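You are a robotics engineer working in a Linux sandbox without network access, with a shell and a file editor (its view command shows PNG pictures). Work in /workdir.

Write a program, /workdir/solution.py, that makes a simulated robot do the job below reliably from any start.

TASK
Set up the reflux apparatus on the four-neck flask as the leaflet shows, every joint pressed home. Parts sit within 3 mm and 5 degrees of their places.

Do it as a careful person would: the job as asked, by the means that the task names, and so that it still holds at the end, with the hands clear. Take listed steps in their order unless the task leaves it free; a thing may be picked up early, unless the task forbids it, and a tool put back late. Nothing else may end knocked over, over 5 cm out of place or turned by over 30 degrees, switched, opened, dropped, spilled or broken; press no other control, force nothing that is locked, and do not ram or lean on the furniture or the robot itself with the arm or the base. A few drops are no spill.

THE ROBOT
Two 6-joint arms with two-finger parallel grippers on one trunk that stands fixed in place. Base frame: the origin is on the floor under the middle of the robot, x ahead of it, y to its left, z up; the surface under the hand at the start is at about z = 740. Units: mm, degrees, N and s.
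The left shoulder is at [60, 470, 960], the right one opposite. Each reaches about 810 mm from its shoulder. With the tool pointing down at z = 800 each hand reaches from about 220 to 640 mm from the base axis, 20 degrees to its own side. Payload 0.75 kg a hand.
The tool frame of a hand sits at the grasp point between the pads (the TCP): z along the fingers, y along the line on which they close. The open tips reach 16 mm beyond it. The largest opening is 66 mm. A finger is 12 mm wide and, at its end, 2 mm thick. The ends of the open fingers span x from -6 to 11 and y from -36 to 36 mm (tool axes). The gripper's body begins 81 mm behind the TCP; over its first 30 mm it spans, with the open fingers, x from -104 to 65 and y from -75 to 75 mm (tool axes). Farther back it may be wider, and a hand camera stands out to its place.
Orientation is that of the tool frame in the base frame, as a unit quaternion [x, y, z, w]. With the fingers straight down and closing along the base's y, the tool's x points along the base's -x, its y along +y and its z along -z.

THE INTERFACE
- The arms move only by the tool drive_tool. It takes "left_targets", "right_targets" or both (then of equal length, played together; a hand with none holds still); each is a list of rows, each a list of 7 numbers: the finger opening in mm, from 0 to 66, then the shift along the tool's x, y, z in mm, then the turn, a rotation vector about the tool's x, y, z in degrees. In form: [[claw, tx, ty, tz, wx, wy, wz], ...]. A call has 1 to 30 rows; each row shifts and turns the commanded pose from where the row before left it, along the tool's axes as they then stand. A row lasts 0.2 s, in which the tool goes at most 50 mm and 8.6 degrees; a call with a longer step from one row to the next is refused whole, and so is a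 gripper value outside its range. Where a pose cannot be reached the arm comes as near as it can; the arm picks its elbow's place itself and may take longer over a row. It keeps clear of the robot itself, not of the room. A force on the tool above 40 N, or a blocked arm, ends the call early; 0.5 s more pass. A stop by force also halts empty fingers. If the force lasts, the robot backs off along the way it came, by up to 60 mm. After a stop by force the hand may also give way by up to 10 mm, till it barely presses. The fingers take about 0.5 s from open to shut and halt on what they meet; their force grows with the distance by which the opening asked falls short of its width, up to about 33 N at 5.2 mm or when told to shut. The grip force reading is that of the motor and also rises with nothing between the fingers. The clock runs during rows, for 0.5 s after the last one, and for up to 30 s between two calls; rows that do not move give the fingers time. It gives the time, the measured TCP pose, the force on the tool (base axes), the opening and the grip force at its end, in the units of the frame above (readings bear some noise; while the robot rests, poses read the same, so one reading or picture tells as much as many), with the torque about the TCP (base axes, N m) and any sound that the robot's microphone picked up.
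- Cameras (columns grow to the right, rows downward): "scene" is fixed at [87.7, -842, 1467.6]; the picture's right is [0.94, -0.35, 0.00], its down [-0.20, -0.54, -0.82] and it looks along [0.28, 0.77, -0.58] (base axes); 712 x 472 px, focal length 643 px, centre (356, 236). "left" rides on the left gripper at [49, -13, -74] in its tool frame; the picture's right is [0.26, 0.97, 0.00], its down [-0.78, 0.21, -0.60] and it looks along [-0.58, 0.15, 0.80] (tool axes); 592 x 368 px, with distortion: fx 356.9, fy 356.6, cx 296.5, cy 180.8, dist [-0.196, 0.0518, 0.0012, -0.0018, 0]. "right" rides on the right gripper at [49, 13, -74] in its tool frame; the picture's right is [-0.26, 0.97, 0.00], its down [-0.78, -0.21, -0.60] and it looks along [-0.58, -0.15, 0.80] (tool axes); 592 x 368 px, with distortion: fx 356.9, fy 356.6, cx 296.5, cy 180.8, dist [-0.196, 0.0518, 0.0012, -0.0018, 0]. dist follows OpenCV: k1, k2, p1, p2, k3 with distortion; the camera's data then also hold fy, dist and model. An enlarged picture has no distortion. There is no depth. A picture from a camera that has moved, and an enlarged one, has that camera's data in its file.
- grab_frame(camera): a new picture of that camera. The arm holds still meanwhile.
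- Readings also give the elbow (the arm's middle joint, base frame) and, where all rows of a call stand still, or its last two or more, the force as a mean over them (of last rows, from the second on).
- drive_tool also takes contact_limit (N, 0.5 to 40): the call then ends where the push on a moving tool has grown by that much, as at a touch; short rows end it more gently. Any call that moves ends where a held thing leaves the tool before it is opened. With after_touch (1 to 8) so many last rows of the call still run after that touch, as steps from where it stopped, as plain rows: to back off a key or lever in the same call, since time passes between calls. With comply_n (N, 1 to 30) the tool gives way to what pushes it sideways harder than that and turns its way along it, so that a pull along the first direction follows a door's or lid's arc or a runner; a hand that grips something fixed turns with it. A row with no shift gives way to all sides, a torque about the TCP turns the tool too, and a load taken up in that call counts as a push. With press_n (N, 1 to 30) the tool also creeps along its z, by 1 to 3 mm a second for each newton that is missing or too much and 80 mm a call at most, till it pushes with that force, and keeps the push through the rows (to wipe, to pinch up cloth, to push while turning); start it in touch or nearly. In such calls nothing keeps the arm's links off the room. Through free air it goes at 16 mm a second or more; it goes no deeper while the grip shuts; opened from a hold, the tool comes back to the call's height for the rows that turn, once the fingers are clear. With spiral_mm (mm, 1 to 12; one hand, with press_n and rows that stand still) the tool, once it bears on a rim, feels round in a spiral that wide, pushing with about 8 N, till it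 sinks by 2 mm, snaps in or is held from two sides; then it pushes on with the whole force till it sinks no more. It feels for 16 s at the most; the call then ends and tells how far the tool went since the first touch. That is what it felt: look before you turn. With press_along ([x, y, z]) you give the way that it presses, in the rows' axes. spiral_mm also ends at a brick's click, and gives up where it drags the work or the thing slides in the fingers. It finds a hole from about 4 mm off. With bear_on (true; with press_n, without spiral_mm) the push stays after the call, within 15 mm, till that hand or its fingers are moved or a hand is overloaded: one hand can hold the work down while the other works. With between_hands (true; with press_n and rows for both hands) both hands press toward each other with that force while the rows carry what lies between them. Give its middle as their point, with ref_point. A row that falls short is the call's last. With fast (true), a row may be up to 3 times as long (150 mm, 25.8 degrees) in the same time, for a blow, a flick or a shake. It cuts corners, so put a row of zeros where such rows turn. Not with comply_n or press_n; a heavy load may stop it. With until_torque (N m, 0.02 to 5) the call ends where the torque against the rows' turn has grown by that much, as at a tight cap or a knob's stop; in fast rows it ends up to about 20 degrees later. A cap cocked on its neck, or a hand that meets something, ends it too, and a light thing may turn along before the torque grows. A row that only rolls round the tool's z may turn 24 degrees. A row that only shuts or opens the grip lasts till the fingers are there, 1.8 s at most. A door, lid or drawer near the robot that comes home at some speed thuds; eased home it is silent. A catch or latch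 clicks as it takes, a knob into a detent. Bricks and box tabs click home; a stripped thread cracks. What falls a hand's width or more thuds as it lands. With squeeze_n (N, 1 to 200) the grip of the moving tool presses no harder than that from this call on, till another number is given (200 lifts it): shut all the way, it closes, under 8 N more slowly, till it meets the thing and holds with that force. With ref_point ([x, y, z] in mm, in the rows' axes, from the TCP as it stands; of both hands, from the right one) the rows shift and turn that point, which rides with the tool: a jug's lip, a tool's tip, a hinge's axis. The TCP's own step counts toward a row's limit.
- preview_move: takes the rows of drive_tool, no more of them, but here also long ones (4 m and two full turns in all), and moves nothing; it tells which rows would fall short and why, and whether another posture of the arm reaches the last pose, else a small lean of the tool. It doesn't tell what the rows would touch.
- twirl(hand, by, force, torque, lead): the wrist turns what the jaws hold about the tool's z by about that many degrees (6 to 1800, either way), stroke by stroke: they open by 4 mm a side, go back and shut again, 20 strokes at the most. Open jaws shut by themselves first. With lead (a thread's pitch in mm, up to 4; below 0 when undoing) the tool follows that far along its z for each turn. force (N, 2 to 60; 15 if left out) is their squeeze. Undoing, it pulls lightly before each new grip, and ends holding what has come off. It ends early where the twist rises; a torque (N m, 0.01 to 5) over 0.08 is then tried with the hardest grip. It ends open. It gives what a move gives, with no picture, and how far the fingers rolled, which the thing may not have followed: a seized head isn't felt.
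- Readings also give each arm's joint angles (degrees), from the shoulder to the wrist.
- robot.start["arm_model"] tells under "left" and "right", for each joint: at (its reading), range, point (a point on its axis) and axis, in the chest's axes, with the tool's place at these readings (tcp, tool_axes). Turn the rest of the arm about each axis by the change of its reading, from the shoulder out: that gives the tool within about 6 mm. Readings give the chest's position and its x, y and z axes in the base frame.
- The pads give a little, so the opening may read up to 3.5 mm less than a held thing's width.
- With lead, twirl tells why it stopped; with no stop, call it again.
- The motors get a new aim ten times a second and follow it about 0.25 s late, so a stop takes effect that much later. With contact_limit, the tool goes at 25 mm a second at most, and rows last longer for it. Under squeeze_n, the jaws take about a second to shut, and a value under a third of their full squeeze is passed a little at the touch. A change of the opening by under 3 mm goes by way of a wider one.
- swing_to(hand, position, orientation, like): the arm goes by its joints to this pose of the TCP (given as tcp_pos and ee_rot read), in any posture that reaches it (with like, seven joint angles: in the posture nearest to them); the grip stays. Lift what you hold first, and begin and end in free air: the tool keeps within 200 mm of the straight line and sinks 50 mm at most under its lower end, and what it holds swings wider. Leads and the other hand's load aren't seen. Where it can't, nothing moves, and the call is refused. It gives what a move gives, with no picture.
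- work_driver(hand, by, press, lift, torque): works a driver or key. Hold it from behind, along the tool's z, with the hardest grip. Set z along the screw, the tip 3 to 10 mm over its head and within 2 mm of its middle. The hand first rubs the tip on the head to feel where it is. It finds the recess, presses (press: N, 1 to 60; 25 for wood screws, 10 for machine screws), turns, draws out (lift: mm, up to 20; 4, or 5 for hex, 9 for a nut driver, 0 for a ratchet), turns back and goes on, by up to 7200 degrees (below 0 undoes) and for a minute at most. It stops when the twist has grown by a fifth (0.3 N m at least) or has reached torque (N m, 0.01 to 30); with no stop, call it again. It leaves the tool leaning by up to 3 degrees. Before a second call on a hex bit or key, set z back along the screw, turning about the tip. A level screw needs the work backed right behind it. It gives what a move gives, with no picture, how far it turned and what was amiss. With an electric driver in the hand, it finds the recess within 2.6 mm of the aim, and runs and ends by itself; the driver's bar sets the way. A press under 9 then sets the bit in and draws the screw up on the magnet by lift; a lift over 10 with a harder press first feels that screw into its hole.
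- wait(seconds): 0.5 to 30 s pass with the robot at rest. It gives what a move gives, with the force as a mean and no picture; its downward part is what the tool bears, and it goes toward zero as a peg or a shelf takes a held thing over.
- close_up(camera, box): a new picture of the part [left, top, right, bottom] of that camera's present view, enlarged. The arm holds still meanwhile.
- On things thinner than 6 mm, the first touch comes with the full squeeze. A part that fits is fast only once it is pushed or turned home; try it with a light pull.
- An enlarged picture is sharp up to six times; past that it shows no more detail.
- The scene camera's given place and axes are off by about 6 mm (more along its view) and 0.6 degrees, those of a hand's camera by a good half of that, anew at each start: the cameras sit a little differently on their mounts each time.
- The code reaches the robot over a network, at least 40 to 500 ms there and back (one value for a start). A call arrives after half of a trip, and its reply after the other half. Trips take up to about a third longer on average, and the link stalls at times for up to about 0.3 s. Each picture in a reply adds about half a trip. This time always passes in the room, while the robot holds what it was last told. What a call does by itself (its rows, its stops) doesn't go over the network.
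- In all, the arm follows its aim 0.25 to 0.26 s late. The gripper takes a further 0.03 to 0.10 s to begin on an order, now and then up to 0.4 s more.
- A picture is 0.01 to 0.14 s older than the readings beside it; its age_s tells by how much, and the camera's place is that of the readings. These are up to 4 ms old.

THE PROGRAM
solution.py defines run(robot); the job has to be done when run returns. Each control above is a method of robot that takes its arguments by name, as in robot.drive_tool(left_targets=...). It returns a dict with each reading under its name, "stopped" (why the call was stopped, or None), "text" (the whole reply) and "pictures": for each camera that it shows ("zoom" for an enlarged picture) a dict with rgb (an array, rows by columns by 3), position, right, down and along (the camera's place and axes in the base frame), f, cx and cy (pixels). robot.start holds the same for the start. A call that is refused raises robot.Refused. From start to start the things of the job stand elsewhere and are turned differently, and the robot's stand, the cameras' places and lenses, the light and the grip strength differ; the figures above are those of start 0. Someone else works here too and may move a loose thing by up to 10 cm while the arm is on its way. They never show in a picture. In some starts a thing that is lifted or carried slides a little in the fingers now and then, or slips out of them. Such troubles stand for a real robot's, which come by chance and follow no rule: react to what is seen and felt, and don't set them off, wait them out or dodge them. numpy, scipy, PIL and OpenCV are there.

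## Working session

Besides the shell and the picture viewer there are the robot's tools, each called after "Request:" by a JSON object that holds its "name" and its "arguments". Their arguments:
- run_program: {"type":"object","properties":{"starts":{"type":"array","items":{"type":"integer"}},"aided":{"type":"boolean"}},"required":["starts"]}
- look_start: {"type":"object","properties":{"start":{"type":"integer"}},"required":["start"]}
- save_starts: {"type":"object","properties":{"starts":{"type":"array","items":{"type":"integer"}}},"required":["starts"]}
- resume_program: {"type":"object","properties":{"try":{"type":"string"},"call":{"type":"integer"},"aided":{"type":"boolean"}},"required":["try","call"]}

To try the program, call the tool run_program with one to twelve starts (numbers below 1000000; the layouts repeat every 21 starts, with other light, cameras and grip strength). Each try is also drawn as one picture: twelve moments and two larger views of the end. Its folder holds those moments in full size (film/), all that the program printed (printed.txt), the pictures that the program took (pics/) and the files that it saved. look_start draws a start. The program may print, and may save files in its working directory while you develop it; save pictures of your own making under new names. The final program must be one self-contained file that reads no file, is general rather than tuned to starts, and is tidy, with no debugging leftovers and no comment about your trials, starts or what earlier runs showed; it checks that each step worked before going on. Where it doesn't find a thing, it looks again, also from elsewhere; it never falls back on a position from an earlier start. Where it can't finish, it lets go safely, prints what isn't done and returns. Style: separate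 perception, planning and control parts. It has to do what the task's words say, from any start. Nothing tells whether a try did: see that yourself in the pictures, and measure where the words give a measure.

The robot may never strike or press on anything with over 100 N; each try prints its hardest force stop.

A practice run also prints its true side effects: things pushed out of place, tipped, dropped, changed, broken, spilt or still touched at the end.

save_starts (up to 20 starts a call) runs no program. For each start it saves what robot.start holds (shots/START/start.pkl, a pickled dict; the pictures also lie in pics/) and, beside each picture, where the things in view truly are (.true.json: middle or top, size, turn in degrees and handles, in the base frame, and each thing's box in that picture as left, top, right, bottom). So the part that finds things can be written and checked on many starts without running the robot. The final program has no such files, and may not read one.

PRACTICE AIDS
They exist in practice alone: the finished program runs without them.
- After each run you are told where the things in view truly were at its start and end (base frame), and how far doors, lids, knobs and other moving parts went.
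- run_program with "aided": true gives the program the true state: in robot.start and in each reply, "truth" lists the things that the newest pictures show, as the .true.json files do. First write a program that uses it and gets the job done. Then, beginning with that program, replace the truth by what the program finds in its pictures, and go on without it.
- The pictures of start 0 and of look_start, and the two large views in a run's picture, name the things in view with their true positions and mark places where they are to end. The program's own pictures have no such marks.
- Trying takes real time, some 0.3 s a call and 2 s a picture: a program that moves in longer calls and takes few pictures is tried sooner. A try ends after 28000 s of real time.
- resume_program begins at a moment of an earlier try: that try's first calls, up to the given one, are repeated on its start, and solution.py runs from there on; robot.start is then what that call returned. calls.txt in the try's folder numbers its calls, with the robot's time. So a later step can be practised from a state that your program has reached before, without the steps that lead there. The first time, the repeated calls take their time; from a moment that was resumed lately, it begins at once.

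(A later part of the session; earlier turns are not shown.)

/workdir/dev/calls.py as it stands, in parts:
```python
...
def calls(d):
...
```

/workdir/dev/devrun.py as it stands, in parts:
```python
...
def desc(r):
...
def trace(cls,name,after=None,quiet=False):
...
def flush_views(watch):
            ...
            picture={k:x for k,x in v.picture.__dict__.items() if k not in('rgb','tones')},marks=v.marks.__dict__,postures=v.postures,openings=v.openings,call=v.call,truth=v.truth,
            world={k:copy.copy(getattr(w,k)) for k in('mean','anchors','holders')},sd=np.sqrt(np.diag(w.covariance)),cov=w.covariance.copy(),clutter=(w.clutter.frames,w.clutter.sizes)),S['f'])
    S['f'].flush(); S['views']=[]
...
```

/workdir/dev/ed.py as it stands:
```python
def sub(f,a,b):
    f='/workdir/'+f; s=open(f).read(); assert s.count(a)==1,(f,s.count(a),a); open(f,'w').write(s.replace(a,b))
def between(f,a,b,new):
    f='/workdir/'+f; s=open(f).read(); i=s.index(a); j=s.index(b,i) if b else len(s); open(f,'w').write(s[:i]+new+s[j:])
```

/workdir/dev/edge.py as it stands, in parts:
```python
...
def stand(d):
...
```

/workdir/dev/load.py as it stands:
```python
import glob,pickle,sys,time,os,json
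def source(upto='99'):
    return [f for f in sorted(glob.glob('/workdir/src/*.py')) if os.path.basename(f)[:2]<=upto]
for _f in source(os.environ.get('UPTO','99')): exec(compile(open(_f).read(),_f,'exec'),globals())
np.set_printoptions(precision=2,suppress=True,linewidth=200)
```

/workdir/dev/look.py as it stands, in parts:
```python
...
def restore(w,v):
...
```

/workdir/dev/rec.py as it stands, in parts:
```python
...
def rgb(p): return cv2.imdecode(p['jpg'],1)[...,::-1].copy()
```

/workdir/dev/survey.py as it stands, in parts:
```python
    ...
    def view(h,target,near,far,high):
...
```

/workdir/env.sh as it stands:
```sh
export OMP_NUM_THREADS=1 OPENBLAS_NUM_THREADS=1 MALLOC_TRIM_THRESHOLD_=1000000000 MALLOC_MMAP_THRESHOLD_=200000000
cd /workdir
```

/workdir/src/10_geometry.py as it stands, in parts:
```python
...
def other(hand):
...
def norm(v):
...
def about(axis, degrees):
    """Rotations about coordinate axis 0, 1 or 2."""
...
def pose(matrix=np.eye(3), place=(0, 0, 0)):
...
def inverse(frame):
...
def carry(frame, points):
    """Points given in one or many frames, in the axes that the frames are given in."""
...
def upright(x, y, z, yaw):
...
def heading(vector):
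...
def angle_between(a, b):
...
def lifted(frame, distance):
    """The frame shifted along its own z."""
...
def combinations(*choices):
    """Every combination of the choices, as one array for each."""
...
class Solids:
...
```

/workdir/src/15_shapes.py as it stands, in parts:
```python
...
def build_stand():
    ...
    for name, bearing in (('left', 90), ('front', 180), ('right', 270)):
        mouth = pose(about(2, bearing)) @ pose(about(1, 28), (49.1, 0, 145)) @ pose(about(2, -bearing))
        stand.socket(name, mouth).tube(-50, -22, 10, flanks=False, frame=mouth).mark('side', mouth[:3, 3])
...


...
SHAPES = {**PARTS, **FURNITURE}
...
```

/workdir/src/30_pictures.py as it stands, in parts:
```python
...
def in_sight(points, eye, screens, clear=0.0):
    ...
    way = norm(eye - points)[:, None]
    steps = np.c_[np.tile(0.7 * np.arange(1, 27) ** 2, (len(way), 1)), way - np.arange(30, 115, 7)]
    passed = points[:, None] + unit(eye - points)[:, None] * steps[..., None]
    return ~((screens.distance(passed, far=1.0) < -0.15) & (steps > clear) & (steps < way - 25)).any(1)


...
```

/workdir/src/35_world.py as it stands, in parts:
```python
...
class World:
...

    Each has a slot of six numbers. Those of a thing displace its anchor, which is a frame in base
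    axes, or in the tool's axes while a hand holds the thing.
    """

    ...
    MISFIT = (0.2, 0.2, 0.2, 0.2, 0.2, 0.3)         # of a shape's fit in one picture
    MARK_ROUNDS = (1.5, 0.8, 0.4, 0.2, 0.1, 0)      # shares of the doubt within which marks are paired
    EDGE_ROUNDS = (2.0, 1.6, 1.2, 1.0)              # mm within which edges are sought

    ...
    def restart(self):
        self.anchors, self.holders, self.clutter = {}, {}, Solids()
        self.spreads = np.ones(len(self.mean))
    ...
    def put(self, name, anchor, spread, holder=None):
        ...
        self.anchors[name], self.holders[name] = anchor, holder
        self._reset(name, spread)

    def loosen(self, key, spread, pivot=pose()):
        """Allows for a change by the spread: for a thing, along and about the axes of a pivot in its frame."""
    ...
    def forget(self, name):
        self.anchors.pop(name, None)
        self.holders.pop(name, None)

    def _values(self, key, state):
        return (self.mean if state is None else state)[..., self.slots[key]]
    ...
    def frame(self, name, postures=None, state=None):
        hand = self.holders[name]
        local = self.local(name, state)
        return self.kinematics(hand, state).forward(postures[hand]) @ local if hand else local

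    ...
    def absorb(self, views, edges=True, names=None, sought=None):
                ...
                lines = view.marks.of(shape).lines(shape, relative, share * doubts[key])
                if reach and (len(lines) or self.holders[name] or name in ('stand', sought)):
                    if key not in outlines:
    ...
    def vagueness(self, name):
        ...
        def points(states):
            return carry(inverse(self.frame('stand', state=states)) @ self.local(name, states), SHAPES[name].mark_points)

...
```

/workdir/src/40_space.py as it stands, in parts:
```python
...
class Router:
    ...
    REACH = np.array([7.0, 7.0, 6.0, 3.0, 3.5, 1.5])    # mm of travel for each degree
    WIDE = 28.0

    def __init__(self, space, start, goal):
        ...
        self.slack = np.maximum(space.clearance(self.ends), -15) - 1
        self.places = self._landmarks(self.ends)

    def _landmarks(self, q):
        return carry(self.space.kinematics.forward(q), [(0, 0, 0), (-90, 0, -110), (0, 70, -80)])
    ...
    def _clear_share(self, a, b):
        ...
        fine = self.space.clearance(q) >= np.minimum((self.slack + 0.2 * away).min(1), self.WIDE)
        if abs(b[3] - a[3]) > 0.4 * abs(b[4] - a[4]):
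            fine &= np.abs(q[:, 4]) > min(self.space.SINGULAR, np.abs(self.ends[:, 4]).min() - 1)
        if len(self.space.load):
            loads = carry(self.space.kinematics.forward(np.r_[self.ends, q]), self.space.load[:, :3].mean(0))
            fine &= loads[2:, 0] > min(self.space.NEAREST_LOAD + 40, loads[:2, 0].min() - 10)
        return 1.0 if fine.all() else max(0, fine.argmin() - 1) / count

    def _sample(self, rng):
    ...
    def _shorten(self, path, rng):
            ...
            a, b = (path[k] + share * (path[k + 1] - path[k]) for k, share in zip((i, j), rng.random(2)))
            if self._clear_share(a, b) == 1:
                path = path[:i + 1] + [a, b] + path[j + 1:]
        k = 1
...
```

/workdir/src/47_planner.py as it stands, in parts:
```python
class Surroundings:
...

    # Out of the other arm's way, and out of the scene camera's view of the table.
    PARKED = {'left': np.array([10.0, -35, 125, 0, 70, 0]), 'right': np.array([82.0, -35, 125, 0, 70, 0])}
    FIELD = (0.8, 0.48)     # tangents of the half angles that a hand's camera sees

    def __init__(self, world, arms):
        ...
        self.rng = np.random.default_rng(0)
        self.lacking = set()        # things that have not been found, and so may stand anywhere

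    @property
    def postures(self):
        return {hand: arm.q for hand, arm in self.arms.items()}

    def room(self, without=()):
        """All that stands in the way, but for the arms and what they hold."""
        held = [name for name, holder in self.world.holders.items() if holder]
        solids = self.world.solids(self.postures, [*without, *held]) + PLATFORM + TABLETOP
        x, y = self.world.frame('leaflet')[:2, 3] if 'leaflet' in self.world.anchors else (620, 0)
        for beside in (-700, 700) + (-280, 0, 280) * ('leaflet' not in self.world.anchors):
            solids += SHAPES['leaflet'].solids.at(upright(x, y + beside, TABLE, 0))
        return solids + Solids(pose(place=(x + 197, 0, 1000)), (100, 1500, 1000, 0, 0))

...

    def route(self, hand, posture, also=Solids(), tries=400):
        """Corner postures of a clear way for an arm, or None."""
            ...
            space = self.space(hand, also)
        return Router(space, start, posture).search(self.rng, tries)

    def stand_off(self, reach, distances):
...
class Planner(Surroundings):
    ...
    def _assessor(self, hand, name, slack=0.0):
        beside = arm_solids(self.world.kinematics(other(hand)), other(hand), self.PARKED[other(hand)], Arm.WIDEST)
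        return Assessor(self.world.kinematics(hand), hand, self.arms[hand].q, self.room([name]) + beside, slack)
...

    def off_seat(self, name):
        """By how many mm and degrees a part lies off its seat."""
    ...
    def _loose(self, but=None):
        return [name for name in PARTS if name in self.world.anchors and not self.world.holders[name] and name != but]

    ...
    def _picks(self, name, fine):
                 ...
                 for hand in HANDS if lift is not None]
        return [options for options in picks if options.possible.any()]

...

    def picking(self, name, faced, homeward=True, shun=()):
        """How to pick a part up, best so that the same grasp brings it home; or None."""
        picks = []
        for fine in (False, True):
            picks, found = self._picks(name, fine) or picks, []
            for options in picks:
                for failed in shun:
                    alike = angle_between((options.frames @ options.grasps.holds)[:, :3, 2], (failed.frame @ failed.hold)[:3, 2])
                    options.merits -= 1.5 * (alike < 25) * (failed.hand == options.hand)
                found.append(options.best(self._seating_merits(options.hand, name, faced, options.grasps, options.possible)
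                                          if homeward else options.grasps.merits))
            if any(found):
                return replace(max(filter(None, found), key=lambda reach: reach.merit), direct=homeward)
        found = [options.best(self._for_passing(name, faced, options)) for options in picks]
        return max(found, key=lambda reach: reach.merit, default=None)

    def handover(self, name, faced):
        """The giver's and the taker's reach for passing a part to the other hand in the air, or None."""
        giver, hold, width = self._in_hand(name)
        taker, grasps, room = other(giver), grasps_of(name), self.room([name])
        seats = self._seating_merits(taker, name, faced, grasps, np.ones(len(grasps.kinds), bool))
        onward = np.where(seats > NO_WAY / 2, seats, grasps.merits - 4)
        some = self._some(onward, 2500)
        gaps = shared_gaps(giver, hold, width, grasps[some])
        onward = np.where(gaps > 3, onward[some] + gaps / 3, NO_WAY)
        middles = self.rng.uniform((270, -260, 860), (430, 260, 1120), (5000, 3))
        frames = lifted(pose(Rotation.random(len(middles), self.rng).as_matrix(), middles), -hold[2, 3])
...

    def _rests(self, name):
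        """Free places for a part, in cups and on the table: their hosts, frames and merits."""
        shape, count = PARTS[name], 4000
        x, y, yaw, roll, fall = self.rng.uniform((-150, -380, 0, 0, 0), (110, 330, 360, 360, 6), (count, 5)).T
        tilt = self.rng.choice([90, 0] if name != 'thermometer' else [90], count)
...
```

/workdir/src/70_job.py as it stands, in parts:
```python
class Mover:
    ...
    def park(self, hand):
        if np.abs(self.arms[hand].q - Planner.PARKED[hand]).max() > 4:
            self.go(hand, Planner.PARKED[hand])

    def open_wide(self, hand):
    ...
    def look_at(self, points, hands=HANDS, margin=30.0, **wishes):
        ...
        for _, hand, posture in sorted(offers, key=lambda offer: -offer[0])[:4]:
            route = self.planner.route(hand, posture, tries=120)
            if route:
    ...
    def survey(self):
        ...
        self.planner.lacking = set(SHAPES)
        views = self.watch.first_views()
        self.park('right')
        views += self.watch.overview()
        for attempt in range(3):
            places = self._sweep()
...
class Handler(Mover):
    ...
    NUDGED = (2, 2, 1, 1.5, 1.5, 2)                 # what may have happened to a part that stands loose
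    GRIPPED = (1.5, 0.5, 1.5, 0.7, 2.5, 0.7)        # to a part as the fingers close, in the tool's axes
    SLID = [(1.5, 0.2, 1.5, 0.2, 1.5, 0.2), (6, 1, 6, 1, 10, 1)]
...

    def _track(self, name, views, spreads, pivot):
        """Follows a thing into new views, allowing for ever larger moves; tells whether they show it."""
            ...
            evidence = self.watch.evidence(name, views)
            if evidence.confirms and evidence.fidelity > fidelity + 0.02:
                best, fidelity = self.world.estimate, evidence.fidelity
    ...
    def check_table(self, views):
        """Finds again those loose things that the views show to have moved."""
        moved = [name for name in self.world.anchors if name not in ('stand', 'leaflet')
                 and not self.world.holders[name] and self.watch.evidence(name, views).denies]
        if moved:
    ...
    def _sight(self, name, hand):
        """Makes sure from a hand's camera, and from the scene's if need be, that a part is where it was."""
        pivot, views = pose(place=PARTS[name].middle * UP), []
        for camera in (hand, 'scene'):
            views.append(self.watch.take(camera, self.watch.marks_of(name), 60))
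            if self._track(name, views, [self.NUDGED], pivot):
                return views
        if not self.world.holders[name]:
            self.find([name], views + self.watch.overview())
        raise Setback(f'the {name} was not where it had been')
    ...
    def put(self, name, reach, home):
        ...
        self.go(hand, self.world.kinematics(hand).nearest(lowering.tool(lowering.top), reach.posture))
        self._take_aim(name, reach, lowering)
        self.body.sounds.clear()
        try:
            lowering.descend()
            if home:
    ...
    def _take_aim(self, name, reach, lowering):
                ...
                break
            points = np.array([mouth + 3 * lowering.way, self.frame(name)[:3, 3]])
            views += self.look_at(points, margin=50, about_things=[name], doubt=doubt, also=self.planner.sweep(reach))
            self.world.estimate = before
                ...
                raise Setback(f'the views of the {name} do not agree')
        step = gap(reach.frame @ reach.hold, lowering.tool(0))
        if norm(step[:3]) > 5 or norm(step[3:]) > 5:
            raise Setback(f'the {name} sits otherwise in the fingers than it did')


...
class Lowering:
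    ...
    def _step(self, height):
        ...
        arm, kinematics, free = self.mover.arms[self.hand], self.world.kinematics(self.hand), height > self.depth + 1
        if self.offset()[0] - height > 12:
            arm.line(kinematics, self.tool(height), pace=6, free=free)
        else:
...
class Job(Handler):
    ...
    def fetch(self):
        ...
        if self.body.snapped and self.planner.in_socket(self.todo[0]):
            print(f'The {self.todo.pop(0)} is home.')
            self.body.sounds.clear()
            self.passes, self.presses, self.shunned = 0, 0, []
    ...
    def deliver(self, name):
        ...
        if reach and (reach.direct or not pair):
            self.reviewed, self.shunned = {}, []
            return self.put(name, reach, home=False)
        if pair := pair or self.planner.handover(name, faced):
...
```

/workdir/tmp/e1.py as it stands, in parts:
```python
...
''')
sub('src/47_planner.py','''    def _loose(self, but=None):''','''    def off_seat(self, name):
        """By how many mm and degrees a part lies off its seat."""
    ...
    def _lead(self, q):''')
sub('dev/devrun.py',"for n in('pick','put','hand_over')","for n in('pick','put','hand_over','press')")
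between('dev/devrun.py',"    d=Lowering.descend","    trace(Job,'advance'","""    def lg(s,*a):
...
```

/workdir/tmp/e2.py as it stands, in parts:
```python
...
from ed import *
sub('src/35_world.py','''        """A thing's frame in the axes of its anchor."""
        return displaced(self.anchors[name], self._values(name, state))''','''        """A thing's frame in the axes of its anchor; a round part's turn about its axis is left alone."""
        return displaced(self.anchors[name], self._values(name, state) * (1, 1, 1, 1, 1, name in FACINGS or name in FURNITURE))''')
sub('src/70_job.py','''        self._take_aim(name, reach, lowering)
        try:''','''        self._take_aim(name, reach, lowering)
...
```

View /workdir/tmp/v.png

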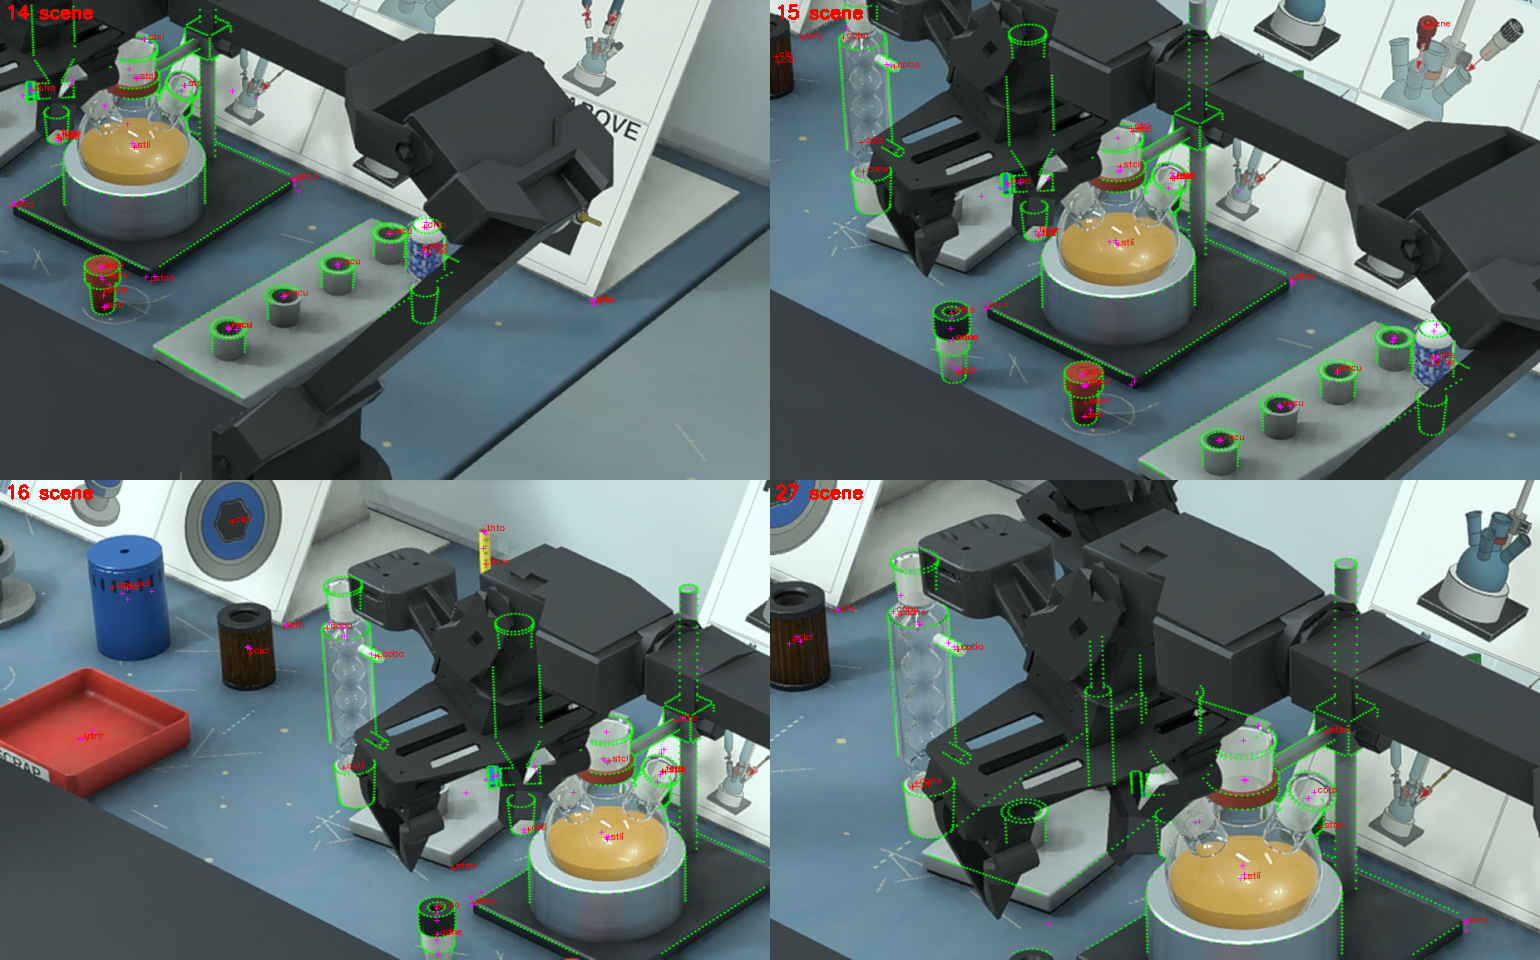

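```bash
cd /workdir; . ./env.sh; python3 - <<'EOF'
import sys; sys.path.insert(0,'/workdir/dev')
from load import *
P=[]
for f in sorted(glob.glob('shots/*/start.pkl'))+sorted(glob.glob('runs/0[12]*/views.pkl')):
    try: s=pickle.load(open(f,'rb')); P.append(s['pictures']['scene']['position'])
    except Exception as e: pass
P=np.unique(np.round(P),axis=0); print(len(P)); print(P[::2].astype(int).tolist())
s=pickle.load(open('runs/027_start2017/views.pkl','rb')); print(s['pictures']['scene']['position']); k=Kinematics(s,'right'); print(k.low,k.high,k.upper,k.fore,k.hand)
f=open('runs/027_start2023/calls.pkl','rb'); s=pickle.load(open('runs/027_start2023/views.pkl','rb')); k=Kinematics(s,'right')
while True:
    c=pickle.load(f)
    if c['n'] in(231,232):
        print(c['want']['path'][::2].round().astype(int).tolist(), k.read(c['r'],'right').round())
    if c['n']>232: break
EOF
grep -A3 "no free way" runs/027_start2024/log.txt runs/026_start2016/log.txt | cut -c1-170
```

```text
31
[[-1000, -1312, 2072], [-437, 596, 1614], [-304, 1440, 2077], [-248, -1011, 2173], [-201, -897, 2171], [-78, 559, 1812], [6, -779, 1481], [30, 775, 1736], [36, -248, 2079], [68, 43, 1784], [88, -842, 1468], [92, -647, 1634], [109, 674, 1466], [163, -826, 1447], [181, -735, 1611], [186, -563, 1479]]
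[ -999.8 -1311.8  2072.3]
[-175. -104.    2. -175. -105. -175.] [175.  70. 178. 175. 126. 175.] 305.88921197060876 299.9510126670687 199.74526277236217
[[22, 59, 33, -161, -70, -11], [21, 55, 37, -159, -67, -15], [19, 48, 43, -157, -61, -21], [20, 46, 43, -153, -56, -23], [20, 44, 42, -149, -50, -24], [20, 42, 41, -144, -45, -26], [21, 40, 41, -140, -40, -27], [21, 38, 40, -136, -34, -28], [22, 36, 39, -132, -29, -29], [22, 35, 39, -129, -26, -30]] [  22.   35.   38. -130.  -25.  -29.]
[[22, 34, 38, -128, -24, -30], [22, 33, 38, -125, -21, -31], [23, 31, 37, -121, -15, -33], [28, 33, 38, -120, -11, -40], [33, 36, 38, -119, -6, -46], [38, 38, 38, -117, -2, -52], [42, 39, 38, -116, 3, -58], [47, 41, 39, -115, 7, -64], [49, 41, 38, -114, 3, -61], [52, 40, 38, -113, -2, -57], [55, 39, 37, -112, -7, -53], [58, 39, 38, -111, -3, -57], [61, 41, 41, -110, 5, -67], [64, 43, 43, -108, 13, -77], [66, 44, 44, -108, 18, -82]] [  51.   40.   39. -123.    0.  -49.]
runs/027_start2024/log.txt: 207  337  58   !! the left arm finds no free way
runs/027_start2024/log.txt- 207  337  58  put drying tube <l h72 a80 o53 m8.4 cond [398, -152, 1028] q[-70, 38, 57, 75, 34, -82]>
runs/027_start2024/log.txt- 212  356  60     track drying tube False v60,61 2/0/0 26:0.50; 0/0/0 0:0.50; dryi[0, 0, 2] gauge [-3. -1.  0.]
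runs/027_start2024/log.txt- 214  361  60     look_at [(62, 'right')]
--
runs/026_start2016/log.txt: 306  495  65   !! the right arm finds no free way
runs/026_start2016/log.txt- 306  495  65  put stopper <r h39 a56 o51 m8.2 funn [397, -43, 999] q[58, 16, 80, -18, 50, 6]>
runs/026_start2016/log.txt- 312  519  68     track stopper True v82,83 3/0/1 85:0.74; 3/1/1 103:0.78; stop[0, 0, 1] gauge [-4. -2.  0.]
runs/026_start2016/log.txt- 314  524  68     look_at [(84, 'left')]
```

```bash
cd /workdir; . ./env.sh; cat > tmp/e3.py <<'EOF'
import sys; sys.path.insert(0,'/workdir/dev')
from ed import *
sub('src/15_shapes.py',"about(1, 28), (49.1, 0, 145))","about(1, 27), (49.3, 0, 144.9))")
sub('src/30_pictures.py','''    steps = np.c_[np.tile(0.7 * np.arange(1, 27) ** 2, (len(way), 1)), way - np.arange(30, 115, 7)]
''','''    outward = np.r_[0.7 * np.arange(1, 22) ** 2, np.arange(340, min(way.max(initial=0), 1300), 32)]
    steps = np.c_[np.tile(outward, (len(way), 1)), way - np.arange(30, 115, 7)]
''')
# seated parts ride with the stand
sub('src/35_world.py','''    Each has a slot of six numbers. Those of a thing displace its anchor, which is a frame in base
    axes, or in the tool's axes while a hand holds the thing.''','''    Each has a slot of six numbers. Those of a thing displace its anchor, which is a frame in base
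    axes; in the tool's axes while a hand holds the thing; in the stand's axes once it is seated.''')
sub('src/35_world.py',"self.anchors, self.holders, self.clutter = {}, {}, Solids()","self.anchors, self.holders, self.seated, self.clutter = {}, {}, set(), Solids()")
sub('src/35_world.py','''        self._reset(name, spread)

    def loosen''','''        self.seated.discard(name)
        self._reset(name, spread)

    def fasten(self, name, frame):
        """Makes a part that has snapped home one with the stand."""
        self.put(name, inverse(self.frame('stand')) @ frame, self.PLAY)
        self.seated.add(name)

    def loosen''')
sub('src/35_world.py','''    MARK_ROUNDS =''','''    PLAY = (0.25, 0.25, 0.4, 0.2, 0.2, 3)           # of a seated part about its seat
    MARK_ROUNDS =''')
sub('src/35_world.py','''        self.holders.pop(name, None)
''','''        self.holders.pop(name, None)
        self.seated.discard(name)
''')
sub('src/35_world.py','''        hand = self.holders[name]
        local = self.local(name, state)
        return self.kinematics''','''        hand, local = self.holders[name], self.local(name, state)
        if name in self.seated:
            return self.local('stand', state) @ local
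        return self.kinematics''')
sub('src/35_world.py',"self.holders[name] or name in ('stand', sought))","self.holders[name] or name in ('stand', sought, *self.seated))")
sub('src/35_world.py',"carry(inverse(self.frame('stand', state=states)) @ self.local(name, states), SHAPES[name].mark_points)","carry(inverse(self.local('stand', states)) @ self.local(name, states), SHAPES[name].mark_points)")
# routes
sub('src/40_space.py','''        if abs(b[3] - a[3]) > 0.4 * abs(b[4] - a[4]):
            fine &= np.abs(q[:, 4]) > min(self.space.SINGULAR, np.abs(self.ends[:, 4]).min() - 1)
''','''        bent = np.abs(q[:, 4]) > self.least_bend
        if (np.abs(b - a) * self.CROSSING).max() > abs(b[4] - a[4]):
            fine &= bent
''')
sub('src/40_space.py','''        return 1.0 if fine.all() else max(0, fine.argmin() - 1) / count
''','''        halts = np.nonzero((np.logical_and.accumulate(fine) & bent)[:count if fine.all() else max(0, fine.argmin() - 1)])[0]
        return (halts.max(initial=-1) + 1) / count
''')
sub('src/40_space.py','''    WIDE = 28.0
''','''    CROSSING = np.array([0.7, 0.7, 0.7, 2.5, 0, 0])     # how slow other joints must be where the wrist passes straight
    WIDE = 28.0
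''')
sub('src/40_space.py','''        self.places = self._landmarks(self.ends)
''','''        self.places = self._landmarks(self.ends)
        self.least_bend = min(space.SINGULAR, np.abs(self.ends[:, 4]).min() - 1)
''')
sub('src/40_space.py','''            if self._clear_share(a, b) == 1:
                path = path[:i + 1]''','''            if abs(a[4]) > self.least_bend and self._clear_share(a, b) == 1:
                path = path[:i + 1]''')
sub('src/47_planner.py','''    # Out of the other arm's way, and out of the scene camera's view of the table.
    PARKED = {'left': np.array([10.0, -35, 125, 0, 70, 0]), 'right': np.array([82.0, -35, 125, 0, 70, 0])}
''','')
sub('src/47_planner.py','''so may stand anywhere

''','''so may stand anywhere
        self.parked = {hand: self._parking(hand) for hand in HANDS}

    def _parking(self, hand):
        """A folded posture, out of the other arm's way, in which an arm hides least from the scene camera."""
        inward = 1 if hand == 'right' else -1
        postures = [np.array([inward * swing, -35.0, 125, 0, 70, 0]) for swing in (-10, 82, -45, -82)]
        places = np.transpose(combinations((280, 400, 520), np.arange(-400, 351, 50), TABLE + np.array([20, 140, 300])))
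        weights, eye = np.exp(-((places[:, 1] + 50) / 300) ** 2), self.world.eye('scene', self.postures)[:3, 3]
        hidden = [np.average(~in_sight(places, eye, arm_solids(self.world.kinematics(hand), hand, q, Arm.WIDEST)), weights=weights)
                  for q in postures]
        return postures[np.argmin(hidden + 0.008 * np.arange(len(postures)))]

''')
sub('src/47_planner.py',"self.PARKED[other(hand)]","self.parked[other(hand)]")
sub('src/47_planner.py',"def route(self, hand, posture, also=Solids(), tries=400):","def route(self, hand, posture, also=Solids(), tries=(150, 300, 300, 600)):")
sub('src/47_planner.py',"        return Router(space, start, posture).search(self.rng, tries)\n","        router = Router(space, start, posture)\n        return next(filter(None, (router.search(self.rng, count) for count in tries)), None)\n")
sub('src/70_job.py',"tries=120)","tries=[120])")
sub('src/70_job.py','''        if np.abs(self.arms[hand].q - Planner.PARKED[hand]).max() > 4:
            self.go(hand, Planner.PARKED[hand])
''','''        if np.abs(self.arms[hand].q - self.planner.parked[hand]).max() > 4:
            self.go(hand, self.planner.parked[hand])

    def overview(self):
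        """Views of the whole work place from the scene camera, with the arms out of its way."""
        for hand in HANDS:
            if not self.held(hand):
                self.park(hand)
        return self.watch.overview()
''')
sub('src/70_job.py','''        views = self.watch.first_views()
        self.park('right')
        views += self.watch.overview()
''','''        views = self.watch.first_views() + self.overview()
''')
sub('src/70_job.py','''        self.park('right')
        views = self.watch.overview()
        for name in self.todo:''','''        views = self.overview()
        for name in self.todo:''')
sub('src/47_planner.py',"(110, 330, 360, 360, 6), (count, 5)","(110, 330, 360, 360, 9), (count, 5)")
sub('src/47_planner.py',"shape, count = PARTS[name], 4000","shape, count = PARTS[name], 10000")
EOF
python3 tmp/e3.py; cat > tmp/rs.py <<'EOF'
import sys; sys.path.insert(0,'/workdir/dev')
from look import *
import devrun, types
def state(run,i):
    d=glob.glob('/workdir/runs/'+run+'*')[0]; w,V=read(d); V={v['i']:v for v in V}; v=V[i]; view=restore(w,v); w.covariance=v['cov'].copy()
    arms={h:types.SimpleNamespace(q=v['postures'][h],width=v['openings'][h]) for h in HANDS}
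    return w,Planner(w,arms),V
if __name__=='__main__':
    w,p,V=state('027_start2017',43); print(p.parked)
    todo=list(SEATS)
    for k in range(3):
        t=time.time(); r=p.resting('thermometer',todo,False,upright(477,131,759,0)); print(devrun.desc(r),r.direct,time.time()-t)
    for f in sorted(glob.glob('runs/02[07]*/views.pkl'))[:20]:
        s=pickle.load(open(f,'rb')); w=World(s); arms={h:types.SimpleNamespace(q=np.zeros(6)) for h in HANDS}; p=Planner(w,arms); print(np.round(s['pictures']['scene']['position']),[p.parked[h][0] for h in HANDS],end='; ')
EOF
python3 tmp/rs.py
```

```text
{'left': array([ 10., -35., 125.,   0.,  70.,   0.]), 'right': array([-10., -35., 125.,   0.,  70.,   0.])}
<l h105 a-58 o33 m8.6 hold [478, 130, 756] q[-20, 43, 81, -64, 69, -61]> False 11.119936227798462
<l h105 a-58 o33 m8.6 hold [478, 130, 756] q[-20, 43, 81, -64, 69, -61]> False 6.483324289321899
<l h105 a-58 o33 m8.6 hold [478, 130, 756] q[-20, 43, 81, -64, 69, -61]> False 6.449573040008545
[-1000. -1312.  2072.] [np.float64(10.0), np.float64(-10.0)]; [-118. 1101. 1862.] [np.float64(-82.0), np.float64(-10.0)]; [ 186. -563. 1479.] [np.float64(10.0), np.float64(82.0)]; [ -243. -1064.  1984.] [np.float64(10.0), np.float64(-82.0)]; [  94. -171. 1793.] [np.float64(10.0), np.float64(-10.0)]; [ 169. -406. 1618.] [np.float64(10.0), np.float64(-10.0)]; [   6. -779. 1481.] [np.float64(10.0), np.float64(82.0)]; [-437.  596. 1614.] [np.float64(10.0), np.float64(-10.0)]; 
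```

```bash
cd /workdir; . ./env.sh; cat > tmp/r2.py <<'EOF'
import sys; sys.path.insert(0,'/workdir/tmp')
from rs import *
w,p,V=state('027_start2017',43); name='thermometer'
hand,hold,width=p._in_hand(name); hosts,frames,merits=p._rests(name); print((merits>-500).sum())
lift = UP * (min(PARTS[name].depth, 70) + HOVER)
ok=merits>-500; frames=frames[ok]; merits=merits[ok]
o=p._assessor(hand,name,slack=1.).options(name,frames,Grasps.repeated(hold,width,len(frames)),lift)
tools=frames@hold; print('down',(tools[:,2,2]<-.5).sum(),'possible',o.possible.sum())
a=p._assessor(hand,name,slack=1.); print((a.kinematics.room(a.kinematics.postures(tools)).max(1)>6).sum(), a._roughly_free(tools).sum())
print(np.c_[carry(frames,110*UP)[o.possible],merits[o.possible],o.merits[o.possible]][:30])
print({n:w.frame(n,p.postures)[:3,3].round() for n in w.anchors}); print(w.clutter.frames[:,:3,3].round(),w.clutter.sizes[:,0])
EOF
python3 tmp/r2.py
```

```text
599
down 204 possible 4
59 112
[[477.62 129.75 865.93   5.     6.56]
 [477.62 129.75 865.93   5.     7.68]
 [477.62 129.75 865.93   5.     8.61]
 [477.62 129.75 865.93   5.     6.82]]
{'stand': array([401., -49., 739.]), 'adapter': array([273., -13., 741.]), 'septum': array([ 294., -114.,  741.]), 'condenser': array([396., 189., 741.]), 'funnel': array([270., 129., 740.]), 'drying tube': array([ 435., -295.,  740.]), 'stopper': array([490., -13., 753.]), 'rack': array([ 379., -236.,  739.]), 'leaflet': array([ 629., -169.,  741.]), 'holder': array([478., 130., 740.]), 'thermometer': array([479., 134., 840.])}
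[[316. 388. 755.]
 [320. 401. 755.]
 [310. 400. 755.]
 [293. 413. 755.]
 [331. 364. 755.]
 [469. 380. 773.]
 [408. 446. 825.]
 [435. 480. 803.]
 [446. 384. 823.]
 [451. 500. 782.]
 [457. 380. 798.]
 [408. 640. 755.]
 [447. 483. 757.]
 [444. 458. 791.]] [88. 88. 88. 88. 88. 42. 42. 42. 42. 42. 42. 42. 42. 42.]
```

```bash
cd /workdir; . ./env.sh; cat > tmp/e4.py <<'EOF'
import sys; sys.path.insert(0,'/workdir/dev')
from ed import *
between('src/47_planner.py','    def _rests(self, name):',None,'''    def _table_places(self, name):
        """Free places for a part, standing or lying on the table, and their merits."""
        shape, around = PARTS[name], self.world.solids(self.postures, [name])
        x, y, yaw, roll, fall = self.rng.uniform((-150, -420, 0, 0, 0), (110, 350, 360, 360, 9), (6000, 5)).T
        tilt = self.rng.choice([90, 0] if name != 'thermometer' else [90], len(x))
        frames = lifted(upright(x, y, 0, yaw) @ pose(about(1, tilt) @ about(2, roll)), -shape.middle)
        steady = np.where(tilt, 1 - fall / 4, 2 if shape.length < 100 else -1)
        for rolls in ([0], np.arange(0, 360, 45)):
            frames = (frames[:400 if len(rolls) > 1 else None, None] @ pose(about(2, rolls))).reshape(-1, 4, 4)
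            tilt, fall, steady = (np.repeat(some, len(rolls))[:len(frames)] for some in (tilt, fall, steady))
            centres, radii = self._balls(name, frames)
            frames[:, 2, 3] = np.where(tilt, frames[:, 2, 3] - (centres[..., 2] - radii).min(1) + fall, 0)
            free = around.distance(*self._balls(name, self.world.frame('stand') @ frames)).min(1)
            good = (free > 20) & (centres[..., 0].min(1) > -165)
            frames, tilt, fall, steady, free = (some[good] for some in (frames, tilt, fall, steady, free))
        return self.world.frame('stand') @ frames, free / 50 + steady

    def _rests(self, name, origin):
        """Free places for a part, best away from where it came from: their hosts, frames and merits."""
        frames, merits = self._table_places(name)
        hosts = ['stand'] * len(frames)
        for host, place in CUPS.get(PARTS[name].foot, ()):
            if host in self.world.anchors:
                turned = self.world.frame(host) @ upright(*place, np.arange(0, 360, 10))
                free = self.world.solids(self.postures, [name, host]).distance(*self._balls(name, turned)).min(1)
                hosts, frames = hosts + [host] * len(turned), np.r_[frames, turned]
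                merits = np.r_[merits, np.where(free > 15, free / 50 + 4, NO_WAY)]
        middles = carry(frames, PARTS[name].middle * UP)[:, :2]
        merits -= 20 * (norm(middles - carry(origin, PARTS[name].middle * UP)[:2]) < 60)
        for second in ['stand', *self._loose(name)]:
            apart = norm(middles - carry(self.world.frame(second), SHAPES[second].middle * UP)[:2])
            merits -= np.maximum((190 if second == 'stand' else 130) - apart, 0) / 20
        return hosts, frames, merits - np.abs(middles[:, 1] - self.seat(name)[1, 3]) / 200

    def _at_rests(self, hand, name, frames, hold, width):
        lift = UP * (min(PARTS[name].depth, 70) + HOVER)
        return self._assessor(hand, name, slack=1.0).options(name, frames, Grasps.repeated(hold, width, len(frames)), lift)

    def _for_resting(self, name, picks):
        """For each of a hand's picks, how well it could set the part down elsewhere."""
        _, frames, merits = self._rests(name, self.world.frame(name))
        onward = np.full(len(picks.merits), -30.0)
        for i in self._some(picks.merits + picks.grasps.merits, 16):
            options = self._at_rests(picks.hand, name, frames, picks.grasps.holds[i], picks.grasps.widths[i])
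            onward[i] = np.sort(np.r_[[-25.0] * 4, np.maximum(options.merits + merits, -25)])[-4:].mean()
        return onward + picks.grasps.merits

    def resting(self, name, todo, faced, origin):
        """How the hand that holds a part sets it down, best where it can be taken straight home from; or None."""
        hand, hold, width = self._in_hand(name)
        hosts, frames, merits = self._rests(name, origin)
        options, middles = self._at_rests(hand, name, frames, hold, width), carry(frames, PARTS[name].middle * UP)[:, :2]
        merits, first = merits + options.merits, None
        for _ in range(6):
            if merits.max(initial=NO_WAY) < NO_WAY / 2:
                break
            i = merits.argmax()
            reach = replace(options.reach(i), host=hosts[i], merit=merits[i])
            later = self._supposing(seated=todo[:todo.index(name)], placed={name: frames[i]}).picking(name, faced)
            if later and later.direct:
                return replace(reach, direct=True)
            first = first or reach
            merits[norm(middles - middles[i]) < 70] = NO_WAY
        return first
''')
between('src/47_planner.py','    def picking(self,','    def handover(','''    def picking(self, name, faced, homeward=True, shun=()):
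        """How to pick a part up, best so that the same grasp brings it home, or else aside; or None."""
        picks = []
        for fine in (False, True):
            picks, found = self._picks(name, fine) or picks, []
            for options in picks:
                for failed in shun:
                    alike = angle_between((options.frames @ options.grasps.holds)[:, :3, 2], (failed.frame @ failed.hold)[:3, 2])
                    options.merits -= 1.5 * (alike < 25) * (failed.hand == options.hand)
                found.append(options.best(self._seating_merits(options.hand, name, faced, options.grasps, options.possible)
                                          if homeward else self._for_resting(name, options)))
            if any(found):
                return replace(max(filter(None, found), key=lambda reach: reach.merit), direct=homeward)
        found = [options.best(self._for_passing(name, faced, options)) for options in picks]
        return max(found, key=lambda reach: reach.merit, default=None)

    def still_fits(self, name, reach):
        """Whether a held part can go to its place as it now sits in the fingers."""
        hand, hold, width = self._in_hand(name)
        step = gap(reach.frame @ reach.hold, reach.frame @ hold)
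        if norm(step[:3]) > 15 or norm(step[3:]) > 12:
            return False
        options = self._assessor(hand, name, slack=3.0).options(name, reach.frame, Grasps.repeated(hold, width, 1), reach.lift)
        return options.possible[0] or (norm(step[:3]) < 2.5 and norm(step[3:]) < 2.5)

''')
sub('src/70_job.py','''        step = gap(reach.frame @ reach.hold, lowering.tool(0))
        if norm(step[:3]) > 5 or norm(step[3:]) > 5:
            raise Setback(f'the {name} sits otherwise in the fingers than it did')
''','''        if not self.planner.still_fits(name, reach):
            raise Setback(f'the {name} sits otherwise in the fingers than it did')
''')
sub('src/70_job.py','''            points = np.array([mouth + 3 * lowering.way, self.frame(name)[:3, 3]])
''','''            points = np.r_[[mouth + 3 * lowering.way], carry(self.frame(name), np.outer((0, 15, 30), UP))]
            doubt += 1.5 * np.trace(doubt) * np.outer(lowering.way, lowering.way)
''')
sub('src/70_job.py','''        self._take_aim(name, reach, lowering)
        self.body.sounds.clear()
        try:
''','''        self._take_aim(name, reach, lowering)
        self.body.sounds.clear()
        try:
''')
sub('src/70_job.py','''        if self.offset()[0] - height > 12:
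''','''        if self.offset()[0] - height > 12 or norm(gap(self.mover.tool(self.hand), self.tool(height))[3:]) > 3:
''')
sub('src/70_job.py','''    def _track(self, name, views, spreads, pivot):''','''    def _track(self, name, views, spreads, pivot, least=0.0):''')
sub('src/70_job.py',"if evidence.confirms and evidence.fidelity > fidelity + 0.02:","if evidence.confirms and evidence.fidelity > max(fidelity + 0.03, least):")
sub('src/70_job.py','''        pivot, views = pose(place=PARTS[name].middle * UP), []
        for camera in (hand, 'scene'):
            views.append(self.watch.take(camera, self.watch.marks_of(name), 60))
            if self._track(name, views, [self.NUDGED], pivot):
                return views
        if not self.world.holders[name]:
            self.find([name], views + self.watch.overview())''','''        pivot, views = pose(place=PARTS[name].middle * UP), []
        for camera, spreads, least in ((hand, [self.NUDGED], 0.66), ('scene', [self.NUDGED, self.STIRRED], 0.55)):
            views.append(self.watch.take(camera, self.watch.marks_of(name), 60))
            if self._track(name, views, spreads, pivot, least):
                return views
        if not self.world.holders[name]:
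            self.find([name], views + self.watch.overview())''')
sub('src/70_job.py','''    GRIPPED =''','''    STIRRED = (5, 5, 4, 7, 7, 7)
    GRIPPED =''')
sub('src/70_job.py',"if name not in ('stand', 'leaflet')\n","if name not in ('stand', 'leaflet', *self.world.seated)\n")
sub('src/70_job.py','''            print(f'The {self.todo.pop(0)} is home.')
''','''            self.world.fasten(self.todo[0], self.planner.snapped_frame(self.todo[0]))
            print(f'The {self.todo.pop(0)} is home.')
''')
sub('src/47_planner.py','''    def off_seat(self, name):''','''    def snapped_frame(self, name):
        """The seat, turned about its axis as the part stands in it."""
        seat = self.seat(name)
        return seat @ pose(about(2, heading((inverse(seat) @ self.world.frame(name))[:3, 0])))

    def off_seat(self, name):''')
sub('src/47_planner.py',"if name in self.world.anchors and not self.world.holders[name] and name != but]","if name in self.world.anchors and not self.world.holders[name] and name != but]")
sub('src/70_job.py',"            self.reviewed, self.shunned = {}, []\n","            self.reviewed, self.shunned = {}, self.shunned if reach.merit < -8 else []\n")
sub('dev/devrun.py',"for k in('mean','anchors','holders')}","for k in('mean','anchors','holders','seated')}")
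EOF
python3 tmp/e4.py; cat > tmp/r2.py <<'EOF'
import sys; sys.path.insert(0,'/workdir/tmp')
from rs import *
todo=list(SEATS); name='thermometer'
for k in range(3):
    w,p,V=state('027_start2017',39); p.rng=np.random.default_rng(k)
    t=time.time(); r=p.picking(name,False,False); print(devrun.desc(r),time.time()-t)
    o=w.frame(name); w.put(name,inverse(r.hold),np.ones(6),r.hand); p.arms[r.hand].width=5.6
    t=time.time(); r=p.resting(name,todo,False,o); print(devrun.desc(r),r.direct,time.time()-t)
EOF
python3 tmp/r2.py
```

```text
<r h176 a-90 o33 m14.7 stan [477, 131, 759] q[64, 58, 58, -122, 45, -51]> 7.471393346786499
<r h176 a-90 o33 m6.1 stan [470, -477, 753] q[18, 17, 136, 3, 27, 48]> True 1.8833355903625488
<r h200 a-90 o33 m15.3 stan [477, 131, 759] q[65, 54, 60, -120, 45, -53]> 7.964843273162842
<r h200 a-90 o33 m7.4 stan [283, -526, 749] q[24, 22, 127, 0, 33, 133]> True 1.9224917888641357
<r h166 a-70 o33 m15.2 stan [477, 131, 759] q[64, 53, 55, -81, 35, -88]> 7.596920013427734
<r h166 a-70 o33 m6.8 stan [304, -333, 750] q[-15, 26, 123, 22, 48, -143]> True 1.9514515399932861
```

```bash
cd /workdir; . ./env.sh; cat > tmp/r3.py <<'EOF'
import sys; sys.path.insert(0,'/workdir/dev')
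from look import *
ims=[]
for run in('027_start2017','027_start2023'):
    w,V=read('runs/'+run); v=[v for v in V if v['cam']=='scene'][0]; view=restore(w,v); p=view.picture; k=1.1
    im=cv2.resize(p.rgb[...,::-1],None,fx=k,fy=k,interpolation=cv2.INTER_CUBIC); E=inverse(w.eye('scene',view.postures))@w.frame('stand')
    for y in range(-500,501,100):
        for x in(-200,-100,0,100,200):
            u=p.pixels(carry(E,(x,y,0)))*k; cv2.circle(im,(int(u[0]),int(u[1])),2,(0,0,255) if abs(y)==400 else (0,255,0),-1)
    ims.append(im)
cv2.imwrite('tmp/v.png',np.hstack(ims))
EOF
python3 tmp/r3.py
```

```text
(no output)
```

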